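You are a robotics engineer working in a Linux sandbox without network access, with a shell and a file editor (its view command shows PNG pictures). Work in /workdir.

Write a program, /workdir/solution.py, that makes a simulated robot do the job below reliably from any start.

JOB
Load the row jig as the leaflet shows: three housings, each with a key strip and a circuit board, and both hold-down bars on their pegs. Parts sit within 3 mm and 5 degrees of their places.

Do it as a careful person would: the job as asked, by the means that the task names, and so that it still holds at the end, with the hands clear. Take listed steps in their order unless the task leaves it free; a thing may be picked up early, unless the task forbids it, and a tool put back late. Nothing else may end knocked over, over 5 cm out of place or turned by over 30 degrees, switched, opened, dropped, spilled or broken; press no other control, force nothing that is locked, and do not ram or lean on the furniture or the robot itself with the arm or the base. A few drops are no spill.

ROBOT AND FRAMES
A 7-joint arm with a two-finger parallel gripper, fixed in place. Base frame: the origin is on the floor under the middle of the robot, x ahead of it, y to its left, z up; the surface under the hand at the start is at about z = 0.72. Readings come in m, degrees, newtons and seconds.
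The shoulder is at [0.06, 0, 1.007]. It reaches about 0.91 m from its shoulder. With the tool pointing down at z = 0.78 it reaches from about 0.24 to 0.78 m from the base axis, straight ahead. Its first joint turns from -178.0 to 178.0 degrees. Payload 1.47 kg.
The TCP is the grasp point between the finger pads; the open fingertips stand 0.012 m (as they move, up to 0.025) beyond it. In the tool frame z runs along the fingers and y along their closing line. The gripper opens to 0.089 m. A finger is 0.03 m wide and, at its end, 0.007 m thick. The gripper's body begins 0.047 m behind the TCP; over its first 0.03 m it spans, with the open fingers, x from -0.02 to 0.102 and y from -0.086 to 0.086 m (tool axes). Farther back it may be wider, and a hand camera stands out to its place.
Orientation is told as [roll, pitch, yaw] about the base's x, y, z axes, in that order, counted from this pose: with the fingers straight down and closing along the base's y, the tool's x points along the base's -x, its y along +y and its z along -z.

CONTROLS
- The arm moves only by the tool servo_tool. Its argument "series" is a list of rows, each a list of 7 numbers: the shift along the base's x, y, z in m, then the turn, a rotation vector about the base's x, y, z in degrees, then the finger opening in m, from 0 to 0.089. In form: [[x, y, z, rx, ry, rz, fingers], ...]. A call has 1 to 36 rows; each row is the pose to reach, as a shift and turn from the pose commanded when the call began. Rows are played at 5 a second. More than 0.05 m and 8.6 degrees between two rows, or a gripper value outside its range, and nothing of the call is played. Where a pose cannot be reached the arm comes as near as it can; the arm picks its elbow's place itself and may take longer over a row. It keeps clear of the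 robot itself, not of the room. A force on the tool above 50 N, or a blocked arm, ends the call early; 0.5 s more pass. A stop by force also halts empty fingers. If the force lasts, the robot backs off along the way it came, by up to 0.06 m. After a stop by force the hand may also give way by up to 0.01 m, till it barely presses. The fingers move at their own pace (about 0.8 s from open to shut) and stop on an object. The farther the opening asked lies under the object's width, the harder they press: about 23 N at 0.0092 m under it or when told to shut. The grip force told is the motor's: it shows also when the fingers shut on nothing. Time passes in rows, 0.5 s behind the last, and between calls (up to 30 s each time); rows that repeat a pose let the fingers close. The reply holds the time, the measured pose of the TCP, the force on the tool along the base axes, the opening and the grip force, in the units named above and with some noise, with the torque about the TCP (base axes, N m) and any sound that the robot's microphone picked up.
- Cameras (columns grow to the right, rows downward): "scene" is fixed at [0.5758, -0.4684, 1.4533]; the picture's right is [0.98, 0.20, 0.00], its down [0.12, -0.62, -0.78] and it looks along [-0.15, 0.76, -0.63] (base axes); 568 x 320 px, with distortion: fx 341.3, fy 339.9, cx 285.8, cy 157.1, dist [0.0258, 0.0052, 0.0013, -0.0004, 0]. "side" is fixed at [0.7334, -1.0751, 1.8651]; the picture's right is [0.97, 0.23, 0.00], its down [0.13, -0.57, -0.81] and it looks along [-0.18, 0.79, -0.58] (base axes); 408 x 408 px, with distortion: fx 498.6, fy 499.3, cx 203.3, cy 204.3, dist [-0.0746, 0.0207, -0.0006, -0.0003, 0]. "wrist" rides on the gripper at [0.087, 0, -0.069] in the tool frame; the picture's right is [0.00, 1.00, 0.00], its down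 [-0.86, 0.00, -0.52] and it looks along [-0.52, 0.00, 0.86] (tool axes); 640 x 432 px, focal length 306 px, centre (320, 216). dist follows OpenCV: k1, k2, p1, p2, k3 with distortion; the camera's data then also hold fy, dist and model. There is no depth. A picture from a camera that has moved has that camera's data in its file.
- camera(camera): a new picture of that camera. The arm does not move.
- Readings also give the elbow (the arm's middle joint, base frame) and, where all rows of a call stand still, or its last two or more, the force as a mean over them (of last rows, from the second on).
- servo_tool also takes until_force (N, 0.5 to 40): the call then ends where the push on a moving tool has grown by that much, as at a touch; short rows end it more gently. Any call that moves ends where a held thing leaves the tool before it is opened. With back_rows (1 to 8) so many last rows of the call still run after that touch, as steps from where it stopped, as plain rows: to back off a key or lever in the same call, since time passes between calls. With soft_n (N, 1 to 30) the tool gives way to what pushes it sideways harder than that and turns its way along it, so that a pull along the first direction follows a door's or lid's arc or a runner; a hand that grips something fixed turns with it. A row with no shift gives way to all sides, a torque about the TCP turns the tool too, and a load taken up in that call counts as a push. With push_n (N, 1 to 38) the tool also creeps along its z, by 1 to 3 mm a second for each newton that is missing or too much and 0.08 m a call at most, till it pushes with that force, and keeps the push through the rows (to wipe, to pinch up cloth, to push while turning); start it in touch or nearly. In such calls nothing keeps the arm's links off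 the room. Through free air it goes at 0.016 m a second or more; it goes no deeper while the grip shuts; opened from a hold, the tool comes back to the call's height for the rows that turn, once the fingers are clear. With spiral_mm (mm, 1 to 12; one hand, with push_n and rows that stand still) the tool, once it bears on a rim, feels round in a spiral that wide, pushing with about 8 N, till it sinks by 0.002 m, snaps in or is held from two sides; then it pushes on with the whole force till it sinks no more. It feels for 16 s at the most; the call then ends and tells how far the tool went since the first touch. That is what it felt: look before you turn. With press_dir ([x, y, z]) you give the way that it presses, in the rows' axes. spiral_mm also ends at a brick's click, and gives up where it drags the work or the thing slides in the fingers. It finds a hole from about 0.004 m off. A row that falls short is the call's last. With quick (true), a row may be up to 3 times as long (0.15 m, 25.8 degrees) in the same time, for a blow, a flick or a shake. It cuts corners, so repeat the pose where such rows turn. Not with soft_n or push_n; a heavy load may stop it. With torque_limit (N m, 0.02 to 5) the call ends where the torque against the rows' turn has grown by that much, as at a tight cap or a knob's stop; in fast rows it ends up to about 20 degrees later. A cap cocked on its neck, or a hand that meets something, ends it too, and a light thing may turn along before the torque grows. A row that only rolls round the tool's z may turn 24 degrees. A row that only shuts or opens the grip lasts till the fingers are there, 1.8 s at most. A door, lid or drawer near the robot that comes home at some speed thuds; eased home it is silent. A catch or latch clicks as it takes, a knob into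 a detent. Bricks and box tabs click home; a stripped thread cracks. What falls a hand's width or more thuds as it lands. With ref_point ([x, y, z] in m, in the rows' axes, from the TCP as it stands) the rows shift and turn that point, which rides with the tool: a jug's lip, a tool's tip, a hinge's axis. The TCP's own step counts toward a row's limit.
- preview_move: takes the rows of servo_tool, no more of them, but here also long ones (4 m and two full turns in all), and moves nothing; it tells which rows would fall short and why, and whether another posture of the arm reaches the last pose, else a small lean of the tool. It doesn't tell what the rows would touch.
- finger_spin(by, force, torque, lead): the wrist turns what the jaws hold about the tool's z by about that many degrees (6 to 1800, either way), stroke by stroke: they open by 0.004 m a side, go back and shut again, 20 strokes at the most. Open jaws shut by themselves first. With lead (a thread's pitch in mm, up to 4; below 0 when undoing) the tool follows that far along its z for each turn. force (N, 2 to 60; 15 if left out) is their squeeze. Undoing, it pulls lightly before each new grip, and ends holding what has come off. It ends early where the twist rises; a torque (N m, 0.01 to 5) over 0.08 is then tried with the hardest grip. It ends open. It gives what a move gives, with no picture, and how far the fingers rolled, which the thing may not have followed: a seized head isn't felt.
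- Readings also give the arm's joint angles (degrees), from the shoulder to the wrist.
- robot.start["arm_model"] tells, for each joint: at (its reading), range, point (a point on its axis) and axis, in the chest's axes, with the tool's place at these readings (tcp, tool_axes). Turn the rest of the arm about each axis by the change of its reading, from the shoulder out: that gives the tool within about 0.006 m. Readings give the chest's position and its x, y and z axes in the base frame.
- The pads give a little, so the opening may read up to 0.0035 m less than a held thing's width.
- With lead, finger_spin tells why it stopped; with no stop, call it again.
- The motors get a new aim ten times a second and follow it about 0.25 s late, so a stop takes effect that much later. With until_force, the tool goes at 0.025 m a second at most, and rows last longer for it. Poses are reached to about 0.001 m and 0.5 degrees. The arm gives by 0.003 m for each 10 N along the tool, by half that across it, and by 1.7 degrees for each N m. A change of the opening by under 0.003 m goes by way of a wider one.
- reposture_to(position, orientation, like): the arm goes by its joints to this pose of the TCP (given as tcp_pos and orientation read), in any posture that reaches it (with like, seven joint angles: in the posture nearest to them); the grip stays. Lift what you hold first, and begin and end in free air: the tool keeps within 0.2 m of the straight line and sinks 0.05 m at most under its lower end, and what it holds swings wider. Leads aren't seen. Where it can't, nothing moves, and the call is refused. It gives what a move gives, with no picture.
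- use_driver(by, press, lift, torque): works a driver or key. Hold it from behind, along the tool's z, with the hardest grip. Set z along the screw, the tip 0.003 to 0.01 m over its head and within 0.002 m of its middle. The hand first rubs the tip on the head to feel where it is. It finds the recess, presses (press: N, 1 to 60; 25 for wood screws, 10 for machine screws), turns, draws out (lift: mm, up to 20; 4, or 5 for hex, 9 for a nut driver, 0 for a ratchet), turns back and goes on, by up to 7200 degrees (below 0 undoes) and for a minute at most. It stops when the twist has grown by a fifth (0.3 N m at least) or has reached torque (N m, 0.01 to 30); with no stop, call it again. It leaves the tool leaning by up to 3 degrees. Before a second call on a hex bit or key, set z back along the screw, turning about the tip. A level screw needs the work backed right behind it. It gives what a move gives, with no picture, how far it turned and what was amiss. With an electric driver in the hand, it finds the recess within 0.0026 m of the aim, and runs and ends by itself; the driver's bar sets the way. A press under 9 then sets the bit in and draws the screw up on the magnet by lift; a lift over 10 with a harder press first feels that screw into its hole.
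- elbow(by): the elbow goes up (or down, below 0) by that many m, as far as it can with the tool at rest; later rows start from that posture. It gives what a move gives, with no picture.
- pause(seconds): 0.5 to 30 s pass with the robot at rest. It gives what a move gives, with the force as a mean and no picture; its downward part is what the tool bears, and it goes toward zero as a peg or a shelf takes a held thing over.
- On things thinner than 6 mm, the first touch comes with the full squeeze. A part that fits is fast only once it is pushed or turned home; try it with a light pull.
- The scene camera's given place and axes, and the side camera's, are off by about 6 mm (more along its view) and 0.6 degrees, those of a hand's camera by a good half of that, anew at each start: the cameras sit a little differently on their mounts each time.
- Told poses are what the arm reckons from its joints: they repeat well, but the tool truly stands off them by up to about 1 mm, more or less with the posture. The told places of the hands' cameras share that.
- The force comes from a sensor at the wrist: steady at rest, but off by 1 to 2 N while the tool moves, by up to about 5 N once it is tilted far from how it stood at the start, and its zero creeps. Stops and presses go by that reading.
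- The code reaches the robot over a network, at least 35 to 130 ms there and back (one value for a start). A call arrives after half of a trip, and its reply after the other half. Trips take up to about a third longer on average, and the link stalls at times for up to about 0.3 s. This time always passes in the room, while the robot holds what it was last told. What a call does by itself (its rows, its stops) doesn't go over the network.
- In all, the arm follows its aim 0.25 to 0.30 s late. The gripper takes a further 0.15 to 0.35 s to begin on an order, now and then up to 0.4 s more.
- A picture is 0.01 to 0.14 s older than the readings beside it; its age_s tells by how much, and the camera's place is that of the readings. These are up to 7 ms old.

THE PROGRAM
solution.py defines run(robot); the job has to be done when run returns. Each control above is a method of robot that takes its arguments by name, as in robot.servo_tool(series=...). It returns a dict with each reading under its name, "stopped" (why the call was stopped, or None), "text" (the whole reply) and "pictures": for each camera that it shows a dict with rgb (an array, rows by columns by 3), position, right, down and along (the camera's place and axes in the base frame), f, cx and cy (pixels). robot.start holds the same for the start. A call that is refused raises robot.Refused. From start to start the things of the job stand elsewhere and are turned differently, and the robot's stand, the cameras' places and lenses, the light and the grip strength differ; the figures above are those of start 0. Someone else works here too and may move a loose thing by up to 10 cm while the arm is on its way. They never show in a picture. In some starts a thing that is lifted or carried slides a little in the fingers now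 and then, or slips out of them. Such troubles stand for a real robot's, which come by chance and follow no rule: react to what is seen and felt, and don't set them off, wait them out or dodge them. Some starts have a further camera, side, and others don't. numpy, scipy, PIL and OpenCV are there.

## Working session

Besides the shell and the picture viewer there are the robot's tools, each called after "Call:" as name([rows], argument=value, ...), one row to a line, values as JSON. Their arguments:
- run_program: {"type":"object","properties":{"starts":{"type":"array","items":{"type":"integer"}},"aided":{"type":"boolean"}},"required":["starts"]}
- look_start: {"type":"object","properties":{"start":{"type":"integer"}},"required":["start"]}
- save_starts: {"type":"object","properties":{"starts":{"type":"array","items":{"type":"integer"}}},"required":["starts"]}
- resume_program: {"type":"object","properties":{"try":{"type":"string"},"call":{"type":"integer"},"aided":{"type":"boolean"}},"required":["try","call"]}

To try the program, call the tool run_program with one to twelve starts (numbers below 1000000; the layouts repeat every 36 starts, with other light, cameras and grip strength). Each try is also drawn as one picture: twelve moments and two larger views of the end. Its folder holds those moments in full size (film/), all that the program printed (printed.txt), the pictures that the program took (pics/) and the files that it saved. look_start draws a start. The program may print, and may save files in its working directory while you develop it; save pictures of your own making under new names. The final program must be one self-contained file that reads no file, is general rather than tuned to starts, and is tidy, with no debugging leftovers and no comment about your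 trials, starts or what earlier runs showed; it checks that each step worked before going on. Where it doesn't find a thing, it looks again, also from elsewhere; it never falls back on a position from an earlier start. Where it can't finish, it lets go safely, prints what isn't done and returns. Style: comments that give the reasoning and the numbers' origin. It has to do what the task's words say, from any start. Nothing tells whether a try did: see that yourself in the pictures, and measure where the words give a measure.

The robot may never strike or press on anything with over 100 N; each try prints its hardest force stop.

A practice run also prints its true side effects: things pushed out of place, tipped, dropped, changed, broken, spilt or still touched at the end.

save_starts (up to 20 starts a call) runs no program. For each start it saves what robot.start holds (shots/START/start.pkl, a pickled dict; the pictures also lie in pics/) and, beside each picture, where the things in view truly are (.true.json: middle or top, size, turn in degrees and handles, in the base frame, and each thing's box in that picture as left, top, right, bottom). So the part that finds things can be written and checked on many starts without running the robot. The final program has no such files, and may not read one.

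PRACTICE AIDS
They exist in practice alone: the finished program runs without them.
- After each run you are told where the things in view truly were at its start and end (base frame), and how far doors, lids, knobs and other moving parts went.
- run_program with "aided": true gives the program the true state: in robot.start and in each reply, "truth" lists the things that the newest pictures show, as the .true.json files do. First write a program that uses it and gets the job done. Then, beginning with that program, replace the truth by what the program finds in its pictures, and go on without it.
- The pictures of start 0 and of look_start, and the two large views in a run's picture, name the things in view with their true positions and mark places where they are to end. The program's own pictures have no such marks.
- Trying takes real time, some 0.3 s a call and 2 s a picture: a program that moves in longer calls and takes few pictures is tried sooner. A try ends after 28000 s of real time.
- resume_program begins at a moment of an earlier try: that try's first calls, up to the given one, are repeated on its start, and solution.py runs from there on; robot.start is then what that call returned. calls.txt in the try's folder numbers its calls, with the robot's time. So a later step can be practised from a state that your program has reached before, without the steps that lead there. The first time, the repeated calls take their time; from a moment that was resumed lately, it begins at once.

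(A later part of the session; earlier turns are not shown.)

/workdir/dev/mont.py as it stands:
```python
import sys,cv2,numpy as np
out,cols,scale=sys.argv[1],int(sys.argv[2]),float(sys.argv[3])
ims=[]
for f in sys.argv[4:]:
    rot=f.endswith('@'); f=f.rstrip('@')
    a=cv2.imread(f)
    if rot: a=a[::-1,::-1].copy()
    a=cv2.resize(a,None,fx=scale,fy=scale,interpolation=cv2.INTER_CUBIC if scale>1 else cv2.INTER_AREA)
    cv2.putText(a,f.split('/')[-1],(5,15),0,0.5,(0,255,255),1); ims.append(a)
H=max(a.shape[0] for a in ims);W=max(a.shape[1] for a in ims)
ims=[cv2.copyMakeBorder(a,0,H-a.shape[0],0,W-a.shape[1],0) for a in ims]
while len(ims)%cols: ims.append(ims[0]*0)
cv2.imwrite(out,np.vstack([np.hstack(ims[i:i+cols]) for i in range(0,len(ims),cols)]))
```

```bash
cd /workdir; sed -e 's/ J \[.*\] / /' runs/009_start11/printed.txt | cut -c1-190 | tail -n +26
```

```text
h prefit 0.9 0.89 [0.24, 0.11, 0.26, 0.03, 0.09, -0.11]
down 43.8 [0.5352, 0.2625, 0.7438] [0.0, -0.2, -87.7] F [-0.4, 0.3, 0.1] [-0.05, -0.06, 0.0] g 0.0819 0.0 None
shut 45.1 [0.5352, 0.2625, 0.744] [-0.1, -0.2, -87.7] F [-0.6, 0.5, 0.3] [-0.11, -0.04, -0.01] g 0.0694 20.9 None
h shutfit 0.86 0.71 [-0.18, -0.68, 0.05, -0.4, 0.28, -0.04]
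lift 47.0 [0.5351, 0.2625, 0.8034] [0.0, -0.2, -87.7] F [-0.2, 0.3, -1.1] [-0.04, -0.04, -0.01] g 0.0694 20.7 None
h liftfit 0.82 0.71 [0.08, -0.27, 0.02, -0.01, -0.01, 0.04] held [-0.08, 0.12, 24.45, 179.52, -0.08, -0.19]
hover 53.6 [0.519, -0.0703, 0.7916] [-0.5, 0.1, 89.8] F [-0.2, 0.3, -1.0] [-0.04, -0.04, 0.01] g 0.0694 21.0 None
h hoverfit 0.9 0.71 [0.37, 0.02, 0.06, -0.18, -0.09, 0.1]
  ref 0.42 0.16 [0.2, -0.11, 0.21, 0.07, 0.05, 0.12]
touch 56.3 [0.5188, -0.0704, 0.7537] [-0.6, -0.3, 89.8] F [0.3, -0.1, 1.8] [0.21, -0.06, -0.03] g 0.069 21.3 None
h touchfit 0.89 0.71 [0.43, 0.34, -0.69, -0.04, 0.18, -0.05]
open 57.7 [0.5183, -0.07, 0.7521] [-0.5, 0.2, 89.8] F [-0.2, 0.1, 0.1] [-0.01, -0.01, 0.0] g 0.0757 0.1 None
h dropfit 0.89 0.71 [0.79, 0.24, -0.36, 0.09, -0.09, -0.19]
up 59.5 [0.5183, -0.0701, 0.8022] [-0.6, 0.2, 89.8] F [-0.3, 0.3, 0.2] [-0.04, -0.05, -0.02] g 0.0757 0.0 None
h endfit 0.91 0.89 [0.6, 0.26, -0.51, -0.04, 0.0, -0.16]
housing in jig [0.62, 88.14, 10.01, 0.04, 0.05, -0.04]
pre 66.2 [0.4335, 0.2388, 0.8032] [0.0, 0.1, -92.2] F [0.0, 0.2, -0.1] [-0.03, 0.01, 0.0] g 0.0815 0.0 None
h prefit 0.79 0.89 [0.03, -0.16, 0.1, 0.03, -0.06, -0.09]
down 69.6 [0.4344, 0.2386, 0.7429] [-0.2, -0.3, -92.2] F [-0.3, 0.3, -0.1] [-0.05, -0.04, 0.0] g 0.0815 0.1 None
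shut 70.9 [0.4343, 0.2386, 0.7429] [-0.2, -0.3, -92.2] F [-0.2, 0.3, -0.1] [-0.04, -0.03, 0.05] g 0.069 20.5 None
h shutfit 0.85 0.71 [-0.15, 0.37, -0.06, 0.01, -0.28, -0.03]
lift 72.6 [0.4341, 0.2381, 0.8026] [-0.2, -0.3, -92.2] F [0.0, 0.3, -1.2] [-0.04, 0.0, -0.01] g 0.069 21.2 None
h liftfit 0.81 0.71 [-0.27, 0.17, -0.03, 0.03, -0.0, 0.03] held [0.46, -0.18, 23.75, -179.71, -0.04, -179.81]
hover 76.8 [0.4307, -0.07, 0.7915] [-0.4, -0.2, -90.0] F [-0.1, 0.2, -0.8] [-0.03, -0.01, 0.0] g 0.069 20.8 None
h hoverfit 0.82 0.71 [-0.19, 0.23, 0.23, -0.02, -0.08, 0.01]
  ref 0.49 0.27 [0.14, 0.05, -0.04, -0.04, -0.01, -0.06]
touch 79.5 [0.4315, -0.0709, 0.7528] [-0.3, -0.2, -90.0] F [-0.7, -0.1, 0.4] [-0.17, 0.0, -0.08] g 0.069 20.2 stopped in row 3: the force on the tool changed by as much as was asked; the com
h touchfit 0.85 0.71 [-0.06, 0.69, -0.28, -0.0, -0.28, -0.02]
open 80.9 [0.4316, -0.0709, 0.7529] [-0.3, -0.2, -90.0] F [-0.1, 0.3, -0.1] [-0.03, -0.01, -0.01] g 0.0757 0.1 None
h dropfit 0.85 0.71 [-0.16, 0.68, -0.35, 0.31, -0.25, -0.04]
up 82.7 [0.4315, -0.0705, 0.8031] [-0.3, -0.2, -90.0] F [0.1, 0.0, -0.1] [0.01, 0.02, -0.01] g 0.0757 0.2 None
h endfit 0.89 0.89 [-0.04, 0.74, -0.19, 0.23, -0.12, -0.03]
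housing in jig [0.09, 0.8, 9.98, 0.2, -0.13, -0.09]
pre 87.0 [0.3168, 0.264, 0.8031] [0.1, -0.2, -97.0] F [-0.1, 0.1, -0.3] [-0.01, -0.02, 0.0] g 0.0815 0.1 None
h prefit 0.8 0.89 [0.22, -0.27, -0.04, 0.03, -0.07, -0.02]
down 90.4 [0.3164, 0.2633, 0.7433] [0.1, -0.2, -97.4] F [-0.2, 0.3, -0.3] [-0.05, -0.01, -0.01] g 0.0815 0.0 None
shut 91.6 [0.3164, 0.2634, 0.7435] [0.1, -0.3, -97.4] F [-0.1, -0.1, -0.6] [0.0, -0.02, -0.02] g 0.0694 20.6 None
h shutfit 0.81 0.71 [0.03, 0.52, 0.16, 0.01, -0.27, -0.09]
lift 93.8 [0.3158, 0.2639, 0.8027] [0.1, -0.2, -97.4] F [0.0, 0.1, -1.1] [-0.01, -0.01, 0.0] g 0.0694 21.3 None
h liftfit 0.8 0.71 [0.2, -0.13, 0.02, -0.09, -0.1, -0.04] held [0.22, -0.27, 24.21, 179.83, 0.07, -179.92]
hover 97.9 [0.3432, -0.0697, 0.7919] [0.1, 0.3, -89.8] F [-0.1, 0.2, -0.9] [-0.04, -0.01, -0.01] g 0.0694 20.8 None
h hoverfit 0.81 0.71 [0.03, 0.06, 0.2, 0.1, -0.06, 0.01]
  ref 0.5 0.2 [0.17, -0.1, 0.02, 0.0, -0.02, 0.06]
touch 100.6 [0.3431, -0.0711, 0.7536] [-0.2, -0.1, -90.0] F [-0.2, 0.5, 0.5] [-0.01, -0.01, -0.02] g 0.069 20.6 stopped in row 3: the force on the tool changed by as much as was asked; the c
h touchfit 0.81 0.71 [0.71, 0.57, -0.37, -0.22, -0.26, 0.03]
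open 102.0 [0.3431, -0.0711, 0.7537] [-0.2, -0.1, -90.0] F [0.2, 0.1, -0.1] [-0.01, 0.03, -0.01] g 0.0757 0.1 None
h dropfit 0.83 0.71 [0.67, 0.74, -0.42, 0.24, -0.26, -0.04]
up 103.8 [0.3429, -0.0709, 0.8036] [-0.2, -0.1, -90.0] F [0.0, 0.3, -0.4] [-0.06, 0.0, -0.01] g 0.0757 0.0 None
h endfit 0.87 0.89 [0.51, 0.72, -0.41, 0.41, -0.06, 0.03]
housing in jig [0.76, -87.39, 9.81, 0.41, -0.09, 0.09]
pre 110.3 [0.5383, -0.3324, 0.8212] [0.1, 0.0, 89.6] F [0.0, 0.0, -0.1] [-0.01, 0.0, 0.0] g 0.0254 0.0 None
s prefit 0.95 1.0 [-0.31, 0.09, 0.14, 0.0, -0.02, 0.0]
down 113.5 [0.5387, -0.3332, 0.7614] [0.0, 0.0, 89.1] F [0.1, 0.1, -0.2] [-0.01, 0.02, 0.0] g 0.0254 0.1 None
shut 114.8 [0.5387, -0.3333, 0.7614] [0.0, 0.0, 89.1] F [0.0, 0.1, 0.0] [-0.02, 0.0, -0.01] g 0.016 20.5 None
s shutfit 0.92 0.89 [0.45, 0.83, 0.48, 0.81, -0.17, -0.32]
lift 116.5 [0.5383, -0.3327, 0.8207] [0.0, 0.0, 89.1] F [0.1, 0.0, -0.3] [-0.01, 0.02, -0.01] g 0.016 21.2 None
s liftfit 0.88 0.89 [0.13, 0.12, -0.03, 0.29, 0.01, -0.05] held [-0.65, -0.28, 30.3, -178.88, 0.15, 0.06]
hover 120.2 [0.5402, -0.0712, 0.7875] [1.5, -0.1, 90.0] F [0.0, 0.0, -0.1] [-0.01, 0.01, -0.01] g 0.016 21.0 None
s hoverfit 0.63 0.89 [0.85, 0.08, 0.7, -0.07, -0.25, 0.03]
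  ref 0.75 0.41 [0.04, 0.54, -0.02, 0.02, 0.02, 0.07]
touch 121.9 [0.5412, -0.0714, 0.7752] [1.4, -0.1, 90.0] F [0.1, 0.4, 0.8] [-0.02, -0.03, 0.01] g 0.016 20.8 stopped in row 1: the force on the tool changed by as much as was asked; the comma
s touchfit 0.62 0.88 [0.33, -0.07, 12.44, -0.44, -0.36, 0.04]
open 123.5 [0.5411, -0.0715, 0.7752] [1.4, -0.1, 90.0] F [0.1, 0.1, 0.0] [-0.02, 0.02, 0.0] g 0.0218 0.1 None
s dropfit 0.56 1.0 [0.55, -1.13, 0.26, 0.33, -0.77, -0.42]
up 125.2 [0.5412, -0.0713, 0.8251] [1.2, -0.1, 90.0] F [0.0, 0.0, 0.0] [0.0, 0.0, 0.0] g 0.0218 0.1 None
s endfit 0.57 1.0 [0.64, -0.82, 0.82, 1.4, -1.14, -0.35]
strip in housing [0.66, 20.92, 4.3, 1.42, -1.11, -0.28]
pre 128.8 [0.504, -0.3307, 0.8214] [0.1, 0.1, 90.3] F [0.0, 0.2, -0.3] [-0.04, 0.01, -0.01] g 0.0254 0.1 None
s prefit 0.97 1.0 [-0.1, 0.16, 0.03, 0.0, -0.03, -0.02]
down 132.2 [0.5043, -0.3304, 0.7614] [0.1, 0.1, 90.8] F [0.0, 0.1, 0.1] [-0.02, -0.01, 0.0] g 0.0254 0.0 None
shut 133.4 [0.5043, -0.3304, 0.7613] [0.1, 0.1, 90.3] F [0.0, 0.2, 0.1] [-0.03, 0.0, -0.01] g 0.016 20.8 None
s shutfit 0.95 0.89 [0.21, -0.17, 0.62, 0.02, -0.23, -0.13]
lift 135.2 [0.5045, -0.3302, 0.8216] [0.1, 0.1, 90.3] F [0.1, 0.1, -0.3] [-0.02, 0.02, 0.01] g 0.016 20.9 None
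s liftfit 0.89 0.89 [-0.04, -0.07, -0.25, 0.22, 0.03, -0.02] held [-0.06, -0.15, 30.45, -179.71, 0.13, 0.03]
hover 138.9 [0.4528, -0.0705, 0.7873] [0.3, -0.1, 90.3] F [-0.1, 0.1, -0.3] [-0.02, -0.02, 0.0] g 0.016 21.5 None
s hoverfit 0.62 0.88 [0.52, -0.05, 0.58, -0.13, -0.3, 0.02]
  ref 0.7 0.43 [0.21, 0.05, 0.05, 0.03, 0.02, 0.05]
touch 140.6 [0.4529, -0.0708, 0.7748] [0.1, -0.5, 89.8] F [-0.4, 0.0, 1.2] [-0.02, -0.03, -0.01] g 0.016 20.7 stopped in row 1: the force on the tool changed by as much as was asked; the com
s touchfit 0.63 0.88 [0.4, 0.23, 11.77, -0.07, 0.15, -0.11]
open 141.9 [0.4529, -0.0707, 0.7749] [0.0, -0.5, 89.8] F [0.1, 0.1, 0.1] [0.0, 0.01, 0.0] g 0.0218 0.3 None
s dropfit 0.56 1.0 [0.56, -0.36, 0.06, 0.24, -0.58, -0.13]
up 143.8 [0.4525, -0.0708, 0.8249] [0.0, -0.5, 89.8] F [0.1, 0.0, -0.1] [-0.01, 0.02, -0.01] g 0.0218 0.1 None
s endfit 0.57 1.0 [1.07, -0.27, 0.77, 1.17, -1.04, -0.12]
strip in housing [1.26, 20.98, 4.33, 1.2, -1.02, -0.07]
pre 147.4 [0.5713, -0.3344, 0.821] [0.1, 0.1, 90.3] F [0.1, 0.1, -0.2] [-0.02, 0.02, 0.0] g 0.0254 0.0 None
s prefit 0.95 1.0 [-0.12, -0.1, 0.08, 0.0, -0.03, -0.04]
down 150.6 [0.5723, -0.3341, 0.7614] [0.0, 0.2, 90.3] F [-0.2, 0.2, 0.1] [-0.03, -0.03, 0.0] g 0.0254 0.0 None
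shut 151.8 [0.5723, -0.3341, 0.7614] [0.0, 0.2, 90.8] F [0.0, 0.1, -0.1] [-0.02, 0.0, -0.01] g 0.016 20.9 None
s shutfit 0.92 0.88 [0.32, 1.1, 0.59, 0.46, -0.48, 0.28]
lift 153.6 [0.5721, -0.3339, 0.821] [0.0, 0.2, 90.8] F [0.0, 0.0, -0.1] [0.01, 0.0, 0.0] g 0.016 21.3 None
s liftfit 0.88 0.88 [-0.08, 0.03, 0.08, 0.02, -0.05, 0.07] held [0.36, -0.21, 30.15, -179.48, 0.37, 0.2]
hover 157.8 [0.3638, -0.0702, 0.7876] [0.6, -0.3, 90.2] F [-0.3, 0.2, -0.1] [-0.04, -0.04, -0.01] g 0.016 20.6 None
s hoverfit 0.63 0.88 [0.32, 0.2, 0.57, 0.05, -0.25, 0.05]
  ref 0.8 0.43 [0.13, 0.03, 0.0, 0.02, 0.03, -0.01]
touch 159.4 [0.364, -0.0702, 0.7749] [0.0, -0.3, 90.2] F [-0.1, 0.3, 0.9] [-0.09, -0.05, 0.0] g 0.016 21.2 stopped in row 1: the force on the tool changed by as much as was asked; the comman
s touchfit 0.62 0.88 [-0.04, -0.04, 12.0, 0.2, -0.23, 0.08]
open 160.8 [0.3647, -0.0707, 0.775] [0.0, -0.3, 90.2] F [-0.2, 0.1, 0.4] [-0.07, -0.02, -0.02] g 0.0218 0.1 None
s dropfit 0.57 1.0 [0.48, 0.27, 0.15, -0.02, -0.66, 0.33]
up 162.5 [0.3643, -0.0705, 0.8248] [0.0, -0.3, 90.2] F [0.1, 0.4, -0.1] [-0.06, 0.01, 0.0] g 0.0218 0.0 None
s endfit 0.58 1.0 [1.11, 0.54, 0.64, 1.3, -1.13, 0.34]
strip in housing [1.25, 21.77, 4.15, 1.32, -1.09, 0.33]
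pre 166.3 [0.37, -0.3321, 0.8148] [0.3, -0.3, 91.2] F [0.0, 0.3, 0.0] [-0.05, 0.0, -0.01] g 0.0667 0.1 None
b prefit 0.79 1.0 [-0.22, 0.48, -0.38, 0.01, -0.02, -0.25]
down 169.7 [0.3703, -0.3325, 0.7551] [0.3, 0.4, 91.2] F [-0.1, 0.3, 0.1] [-0.05, -0.01, -0.02] g 0.0667 0.0 None
shut 171.2 [0.3703, -0.3325, 0.7552] [0.3, 0.4, 91.2] F [-0.2, 0.4, 0.1] [-0.06, -0.02, -0.01] g 0.0593 21.1 None
b shutfit 0.86 0.87 [0.22, -0.16, 0.49, 0.4, -0.01, 0.01]
lift 172.9 [0.3702, -0.3325, 0.8152] [0.3, 0.4, 91.2] F [0.1, 0.4, -0.5] [-0.06, 0.04, 0.0] g 0.0593 20.8 None
b liftfit 0.83 0.87 [-0.22, 0.16, -0.31, -0.21, 0.08, 0.05] held [-0.72, -0.01, 18.5, -179.54, -0.49, 0.07]
hover 177.1 [0.521, -0.071, 0.7874] [0.6, 0.2, 90.0] F [0.0, 0.5, -0.1] [-0.08, 0.0, -0.02] g 0.0593 21.2 None
b hoverfit 0.82 0.88 [0.37, 0.17, 0.51, -0.26, -0.08, 0.04]
  ref 0.78 0.28 [0.09, -0.63, -0.02, -0.0, 0.02, -0.1]
touch 178.8 [0.5208, -0.0715, 0.7714] [0.2, 0.5, 90.1] F [0.2, 0.0, 0.5] [0.03, 0.0, 0.0] g 0.0593 21.1 stopped in row 1: the force on the tool changed by as much as was asked; the commanded
b touchfit 0.86 0.87 [-0.25, 0.91, 7.2, 0.71, -0.25, 0.23]
open 180.2 [0.5208, -0.0715, 0.7714] [0.2, 0.5, 90.1] F [0.2, 0.0, 0.1] [-0.02, 0.03, 0.0] g 0.0636 0.0 None
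b dropfit 0.9 1.0 [-0.25, 0.82, -0.15, 0.55, -0.27, 0.18]
up 181.9 [0.5202, -0.0712, 0.8216] [0.2, 0.5, 90.1] F [-0.1, 0.2, -0.4] [-0.05, -0.01, -0.01] g 0.0636 0.0 None
b endfit 0.79 1.0 [-0.26, 0.76, -1.07, 0.14, 0.01, 0.22]
board in housing [-0.16, 1.83, 14.91, 0.14, 0.03, 0.12]
pre 186.1 [0.2916, -0.3319, 0.8149] [0.1, 0.0, 88.7] F [-0.1, 0.3, -0.1] [-0.05, 0.0, -0.01] g 0.0675 0.1 None
b prefit 0.81 1.0 [0.22, 0.41, -0.25, 0.01, 0.01, -0.12]
down 189.5 [0.2923, -0.3315, 0.7551] [0.2, -0.1, 88.8] F [-0.2, 0.2, -0.1] [-0.04, -0.03, 0.0] g 0.0675 0.1 None
shut 191.0 [0.2924, -0.3316, 0.7553] [0.1, -0.1, 88.8] F [-0.1, 0.3, 0.4] [-0.04, -0.02, 0.0] g 0.0593 21.5 None
b shutfit 0.87 0.88 [-0.28, -0.19, 0.2, 0.33, -0.02, -0.05]
lift 192.7 [0.2926, -0.3319, 0.8155] [0.0, 0.0, 88.8] F [0.0, 0.4, -0.5] [-0.06, 0.0, -0.02] g 0.0593 20.7 None
b liftfit 0.84 0.88 [-0.18, 0.52, -0.3, 0.35, -0.06, 0.06] held [0.06, 0.07, 18.59, -179.16, 0.09, -0.08]
hover 196.5 [0.4327, -0.0699, 0.7879] [0.5, -0.1, 89.7] F [0.0, 0.2, -0.5] [-0.02, -0.01, 0.0] g 0.0593 21.0 None
b hoverfit 0.84 0.87 [0.45, 0.29, 0.11, -0.87, -0.04, 0.08]
  ref 0.69 0.28 [0.34, -0.9, 0.06, 0.01, 0.1, 0.34]
touch 198.3 [0.4338, -0.0702, 0.771] [0.1, 0.2, 90.2] F [-0.1, 0.2, 0.1] [-0.01, -0.06, 0.0] g 0.0593 21.2 stopped in row 1: the force on the tool changed by as much as was asked; the comman
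b touchfit 0.86 0.88 [-0.16, 1.66, 6.84, 0.24, -0.26, 0.2]
open 200.2 [0.4332, -0.071, 0.7711] [0.1, 0.2, 90.2] F [0.0, 0.1, -0.2] [-0.01, 0.0, -0.01] g 0.0636 0.0 None
b dropfit 0.84 1.0 [0.18, 0.33, -0.17, -0.12, -0.17, 0.89]
up 201.9 [0.4331, -0.07, 0.8215] [0.1, 0.2, 90.2] F [-0.1, 0.0, -0.3] [-0.02, -0.02, 0.0] g 0.0636 0.1 None
b endfit 0.79 1.0 [0.01, 0.41, -1.24, -0.64, 0.21, 0.93]
board in housing [0.36, 1.21, 14.82, -0.63, 0.31, 1.27]
pre 205.7 [0.4479, -0.3321, 0.8148] [0.2, -0.2, 89.3] F [-0.3, 0.3, -0.1] [-0.05, -0.04, -0.01] g 0.0675 0.1 None
b prefit 0.84 1.0 [0.57, 0.05, -0.2, -0.0, 0.02, -0.06]
down 209.1 [0.4483, -0.3326, 0.7547] [0.1, 0.0, 89.3] F [0.0, 0.0, 0.0] [0.0, 0.0, 0.0] g 0.0675 0.1 None
shut 210.3 [0.4484, -0.3326, 0.7548] [0.1, 0.1, 89.3] F [0.1, 0.1, 0.0] [-0.02, 0.01, 0.0] g 0.0593 21.2 None
b shutfit 0.87 0.88 [-0.47, 0.33, 0.37, 0.51, -0.07, -0.07]
lift 212.1 [0.448, -0.332, 0.8144] [0.1, 0.0, 89.3] F [-0.1, 0.3, -0.5] [-0.04, 0.0, 0.0] g 0.0593 20.4 None
b liftfit 0.76 0.87 [0.25, -0.02, -0.35, -0.83, -0.02, 0.08] held [-0.59, -0.1, 18.09, 179.73, -0.08, 0.04]
hover 216.1 [0.3453, -0.0713, 0.7881] [-0.6, 0.2, 90.0] F [0.0, 0.2, -0.7] [-0.04, 0.01, 0.0] g 0.0593 21.0 None
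b hoverfit 0.86 0.87 [-0.17, 0.03, 0.0, 0.3, -0.18, -0.03]
  ref 0.78 0.28 [0.19, 0.22, 0.04, 0.0, 0.06, -0.08]
touch 217.9 [0.345, -0.0717, 0.7705] [-0.6, 0.2, 90.0] F [0.0, 0.5, 0.3] [-0.03, -0.04, 0.01] g 0.0593 20.6 stopped in row 1: the force on the tool changed by as much as was asked; the comma
b touchfit 0.86 0.87 [-0.17, 0.21, 6.77, 0.55, -0.2, 0.07]
open 219.3 [0.345, -0.0717, 0.7705] [-0.6, 0.2, 90.0] F [-0.1, 0.1, 0.0] [-0.03, -0.01, 0.0] g 0.0636 0.0 None
b dropfit 0.89 1.0 [-0.12, 0.24, -0.18, 0.43, -0.07, 0.01]
up 221.0 [0.3444, -0.0721, 0.8211] [-0.3, 0.4, 90.0] F [0.2, 0.5, -0.2] [-0.07, 0.03, -0.01] g 0.0636 0.1 None
b endfit 0.81 1.0 [-0.06, 0.62, -1.12, -0.91, 0.3, 0.06]
board in housing [0.15, 2.54, 14.92, -0.91, 0.36, -0.02]
pre 225.6 [0.4154, -0.4787, 0.8168] [0.0, -0.5, -170.0] F [0.1, 0.0, 0.0] [0.0, 0.01, 0.0] g 0.0398 0.1 None
r prefit 0.92 0.76 [0.05, -0.25, 0.05, -0.0, 0.04, -0.06]
down 228.7 [0.416, -0.4794, 0.7565] [-0.3, -0.1, -170.0] F [0.2, 0.0, -0.1] [-0.01, 0.02, 0.0] g 0.0398 0.0 None
shut 230.2 [0.416, -0.4791, 0.7565] [-0.3, -0.2, -170.0] F [-0.3, 1.3, 0.3] [-0.01, 0.02, -0.01] g 0.0179 20.9 None
r shutfit 0.9 0.55 [-0.34, -0.59, -0.07, -2.86, 0.34, -0.01]
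lift 232.1 [0.4156, -0.4794, 0.8168] [-0.3, -0.1, -170.0] F [0.2, 0.1, -1.5] [-0.02, 0.03, -0.01] g 0.0179 20.5 None
r liftfit 0.9 0.55 [-0.21, -0.14, -0.1, -0.07, 0.13, 0.05] held [-0.93, 0.46, 37.02, 176.82, -0.3, 0.05]
hover 237.3 [0.4306, 0.0224, 0.8214] [-2.8, 0.1, -179.9] F [0.1, 0.0, -1.4] [-0.01, 0.03, 0.0] g 0.0179 20.8 None
r hoverfit 0.9 0.54 [0.9, -0.19, 0.65, 0.23, 0.27, 0.02]
  ref 0.94 0.17 [0.09, -0.16, -0.12, 0.03, -0.01, -0.02]
touch 239.8 [0.4311, 0.0218, 0.787] [-2.7, 0.1, -179.9] F [0.0, 0.0, 0.2] [-0.03, 0.0, 0.0] g 0.0179 21.0 stopped in row 3: the force on the tool changed by as much as was asked; the command
r touchfit 0.91 0.54 [1.32, -0.15, 0.29, 1.73, 0.87, 0.14]
open 241.2 [0.4311, 0.0218, 0.787] [-2.7, 0.1, -179.9] F [0.0, 0.1, 0.2] [-0.03, 0.01, -0.01] g 0.0238 0.0 None
r dropfit 0.88 0.56 [1.88, -0.1, 0.42, -0.27, 0.88, 0.13]
up 243.0 [0.4308, 0.0219, 0.8371] [-2.7, 0.1, -179.9] F [0.1, 0.3, 0.1] [-0.06, 0.02, -0.01] g 0.0238 0.0 None
r endfit 0.94 0.76 [2.32, 0.15, 1.29, 0.29, 0.08, 0.08]
bar in jig [-93.57, 1.38, 32.35, 0.28, 0.05, 90.06]
pre 248.7 [0.4132, -0.5611, 0.817] [0.0, -0.1, -178.3] F [-0.1, 0.2, 0.1] [-0.05, 0.0, 0.0] g 0.0398 0.0 None
r prefit 0.93 0.76 [0.31, -0.27, 0.06, -0.0, 0.03, -0.05]
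down 251.9 [0.4135, -0.5618, 0.7564] [0.0, -0.1, -178.3] F [-0.1, 0.4, 0.1] [-0.07, -0.02, 0.01] g 0.0398 0.0 None
shut 253.4 [0.4136, -0.5616, 0.7565] [0.0, -0.1, -178.3] F [0.1, 1.1, 0.5] [-0.05, 0.0, 0.01] g 0.0179 20.7 None
r shutfit 0.89 0.55 [-0.55, -0.45, -0.44, -2.58, 0.26, 0.07]
lift 255.4 [0.4136, -0.562, 0.8167] [0.0, -0.1, -178.3] F [0.1, 0.2, -1.2] [-0.04, 0.01, -0.01] g 0.0179 20.9 None
r liftfit 0.92 0.55 [-0.09, 0.09, -0.4, 0.05, 0.01, -0.01] held [-1.03, 0.32, 37.52, 177.49, -0.21, 0.01]
hover 259.7 [0.4305, -0.1648, 0.8221] [-2.6, -0.2, -179.9] F [0.0, 0.0, -1.2] [-0.02, 0.0, 0.0] g 0.0179 20.8 None
r hoverfit 0.91 0.57 [0.48, -0.09, 0.55, 0.3, -0.15, 0.08]
  ref 0.65 0.29 [0.07, -0.02, -0.1, -0.02, -0.04, -0.02]
touch 262.3 [0.4301, -0.1646, 0.7872] [-2.1, 0.3, 179.8] F [-0.3, 0.6, 0.6] [-0.06, -0.02, -0.01] g 0.0179 20.4 None
r touchfit 0.92 0.55 [-0.08, -0.54, -0.62, -0.35, 0.26, -0.0]
open 263.6 [0.4302, -0.1648, 0.786] [-2.1, 0.2, 179.8] F [0.3, 0.3, 0.3] [-0.05, 0.05, 0.02] g 0.0238 0.0 None
r dropfit 0.86 0.57 [1.0, -0.11, -0.57, -0.24, 0.28, 0.01]
up 265.4 [0.4307, -0.165, 0.8363] [-2.1, 0.2, 179.8] F [0.4, 0.2, 0.0] [-0.02, 0.06, 0.0] g 0.0238 0.0 None
r endfit 0.94 0.76 [0.73, -0.03, -0.05, -0.24, 0.21, 0.0]
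bar in jig [93.58, -0.11, 31.11, -0.28, 0.22, 89.98]
```

View /workdir/runs/009_start11/film.png

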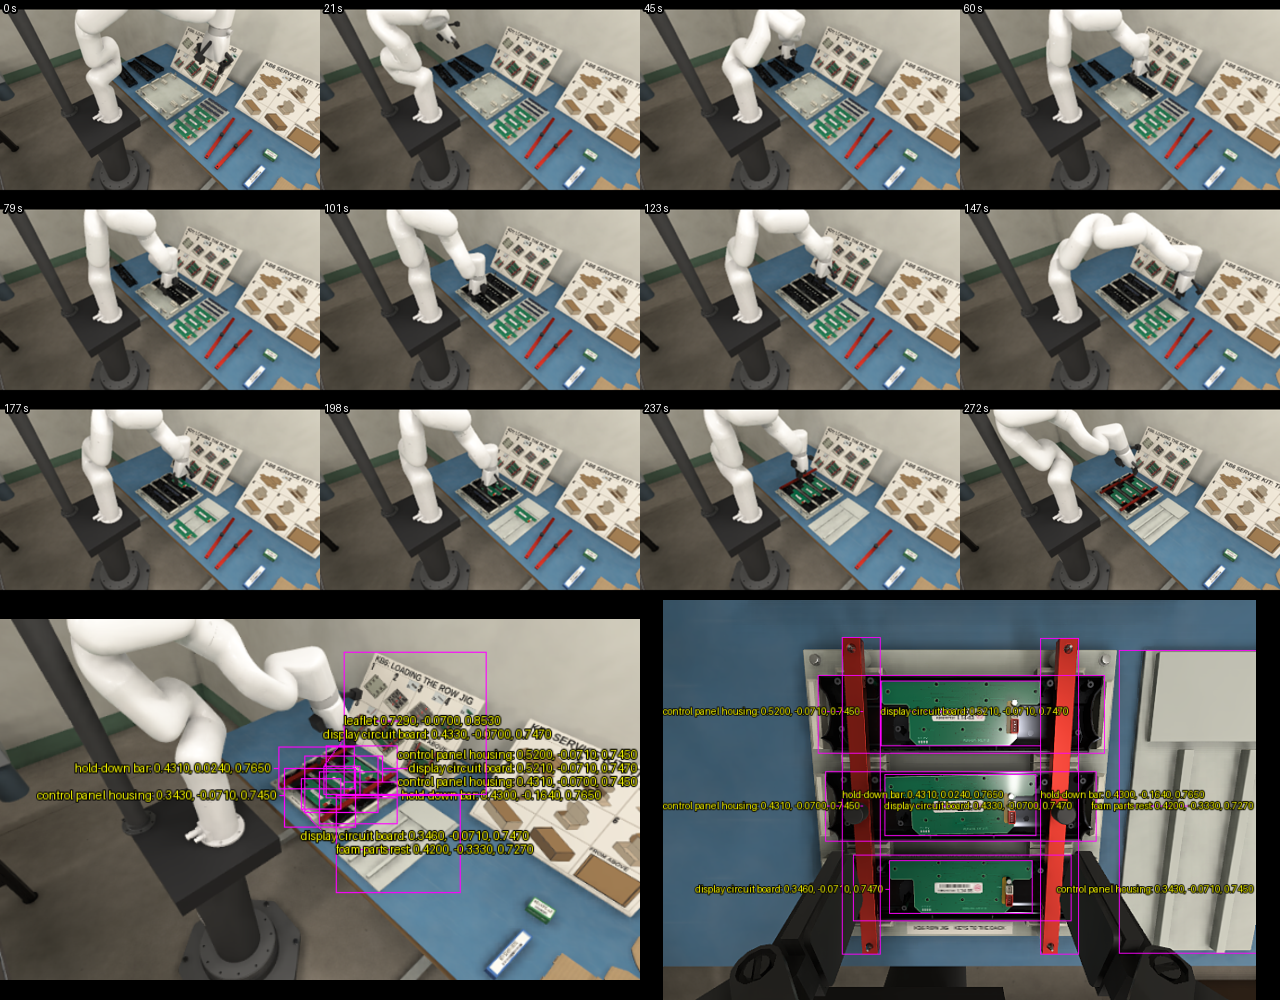

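```bash
cd /workdir; grep -n camera runs/009_start11/calls.txt | awk '{print $1}' | tr '\n' ' ' | head -c 600; head -5 runs/009_start11/calls.txt | cut -c1-200; F=($(ls runs/009_start11/pics/*_wrist.png)); echo ${#F[@]}; python3 dev/mont.py view/a.png 3 1 ${F[8]} ${F[9]} ${F[18]} ${F[29]} ${F[30]} ${F[32]} ${F[33]} ${F[34]} ${F[35]}; python3 dev/mont.py view/b.png 3 1 ${F[50]} ${F[51]} ${F[53]} ${F[55]} ${F[56]} ${F[71]} ${F[74]} ${F[76]} ${F[77]}
```

```text
3:3 6:6 9:9 12:12 15:15 18:18 21:21 24:24 28:28 30:30 32:32 34:34 36:36 38:38 40:40 44:44 46:46 48:48 50:50 52:52 54:54 56:56 60:60 62:62 64:64 66:66 68:68 70:70 72:72 76:76 78:78 80:80 82:82 84:84 86:86 88:88 92:92 94:94 96:96 98:98 100:100 102:102 104:104 108:108 110:110 112:112 114:114 116:116 118:118 120:120 124:124 126:126 128:128 130:130 132:132 134:134 136:136 140:140 142:142 144:144 146:146 148:148 150:150 152:152 156:156 158:158 160:160 162:162 164:164 166:166 168:168 172:172 174:174 176:176 178:178 180:180 182:182 184:184 188:188 190:190 192:192 194:194 196:196 198:198 203:203 1 4.0 s reposture_to
2 5.1 s pause
3 5.2 s camera
4 8.1 s reposture_to
5 9.2 s pause
86
```

View /workdir/view/a.png

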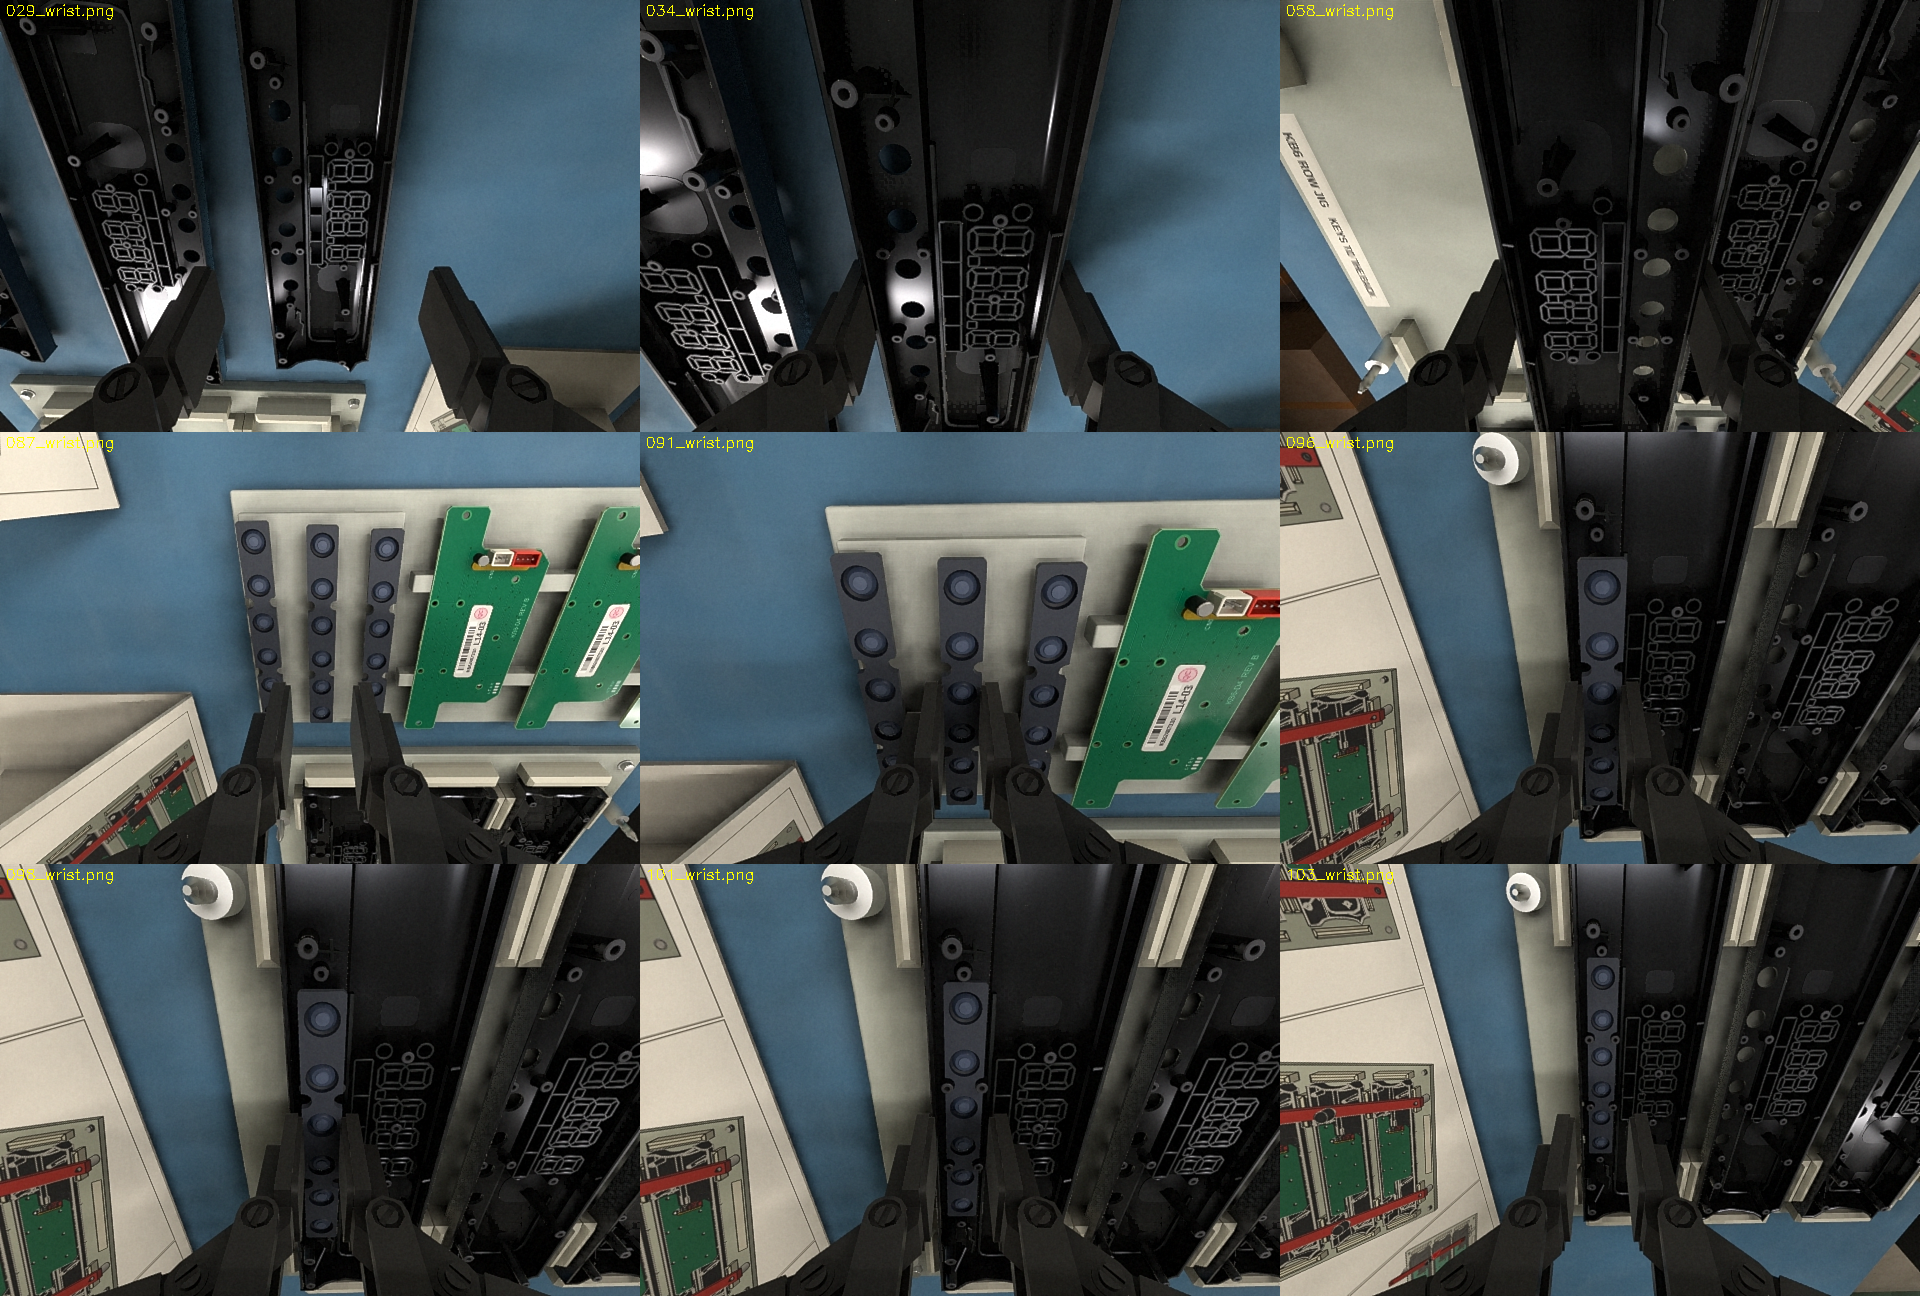

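View /workdir/view/b.png

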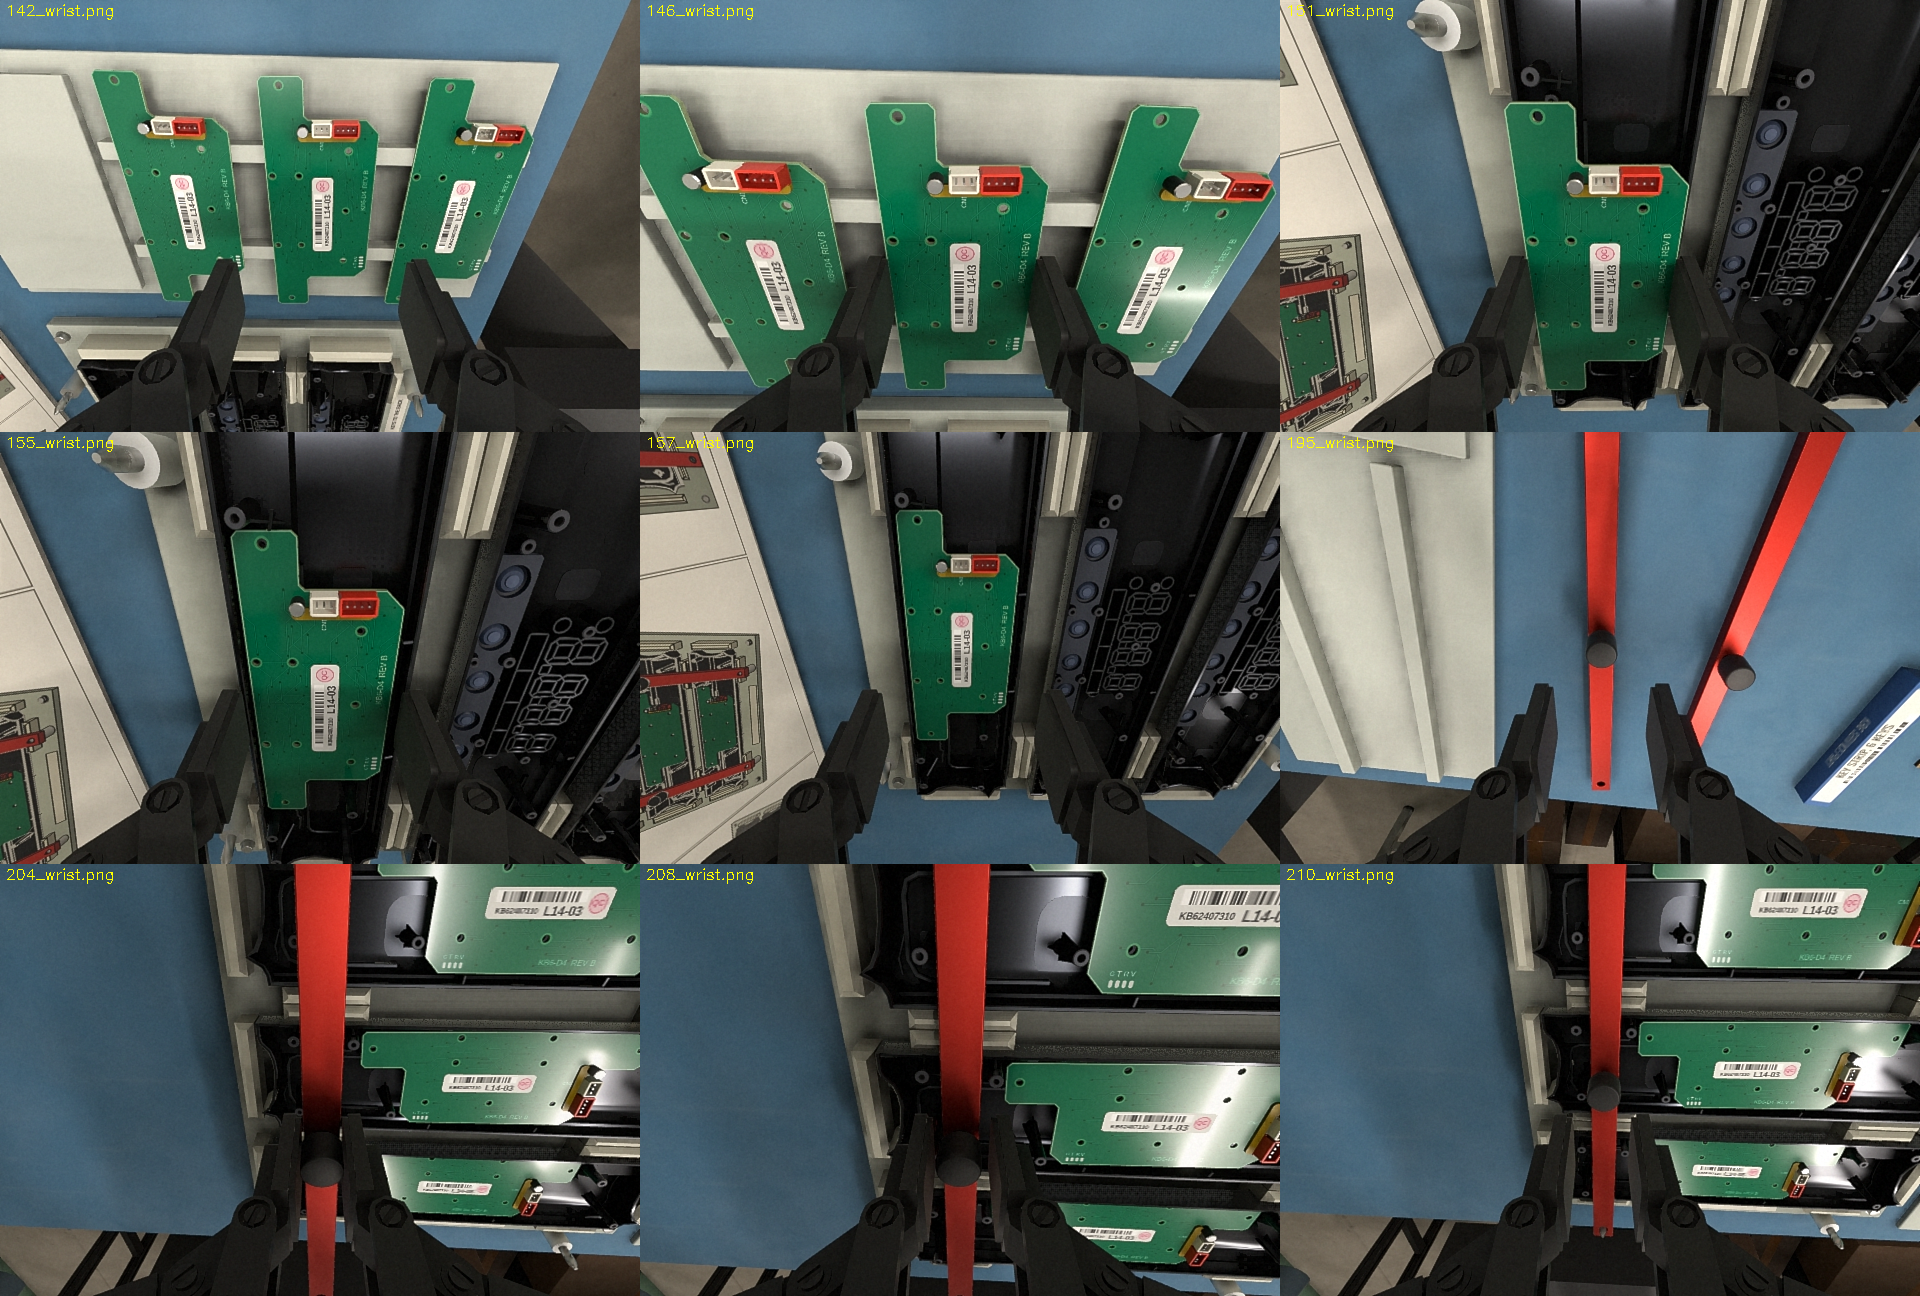

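```bash
cd /workdir/dev; cat > quiet.py <<'E'

def print(*a):
    with open('log.txt','a') as f: f.write(' '.join(map(str,a))+'\n')
E
cat core.py arm.py quiet.py x1.py x2.py > ../solution.py
```

```text
(no output)
```

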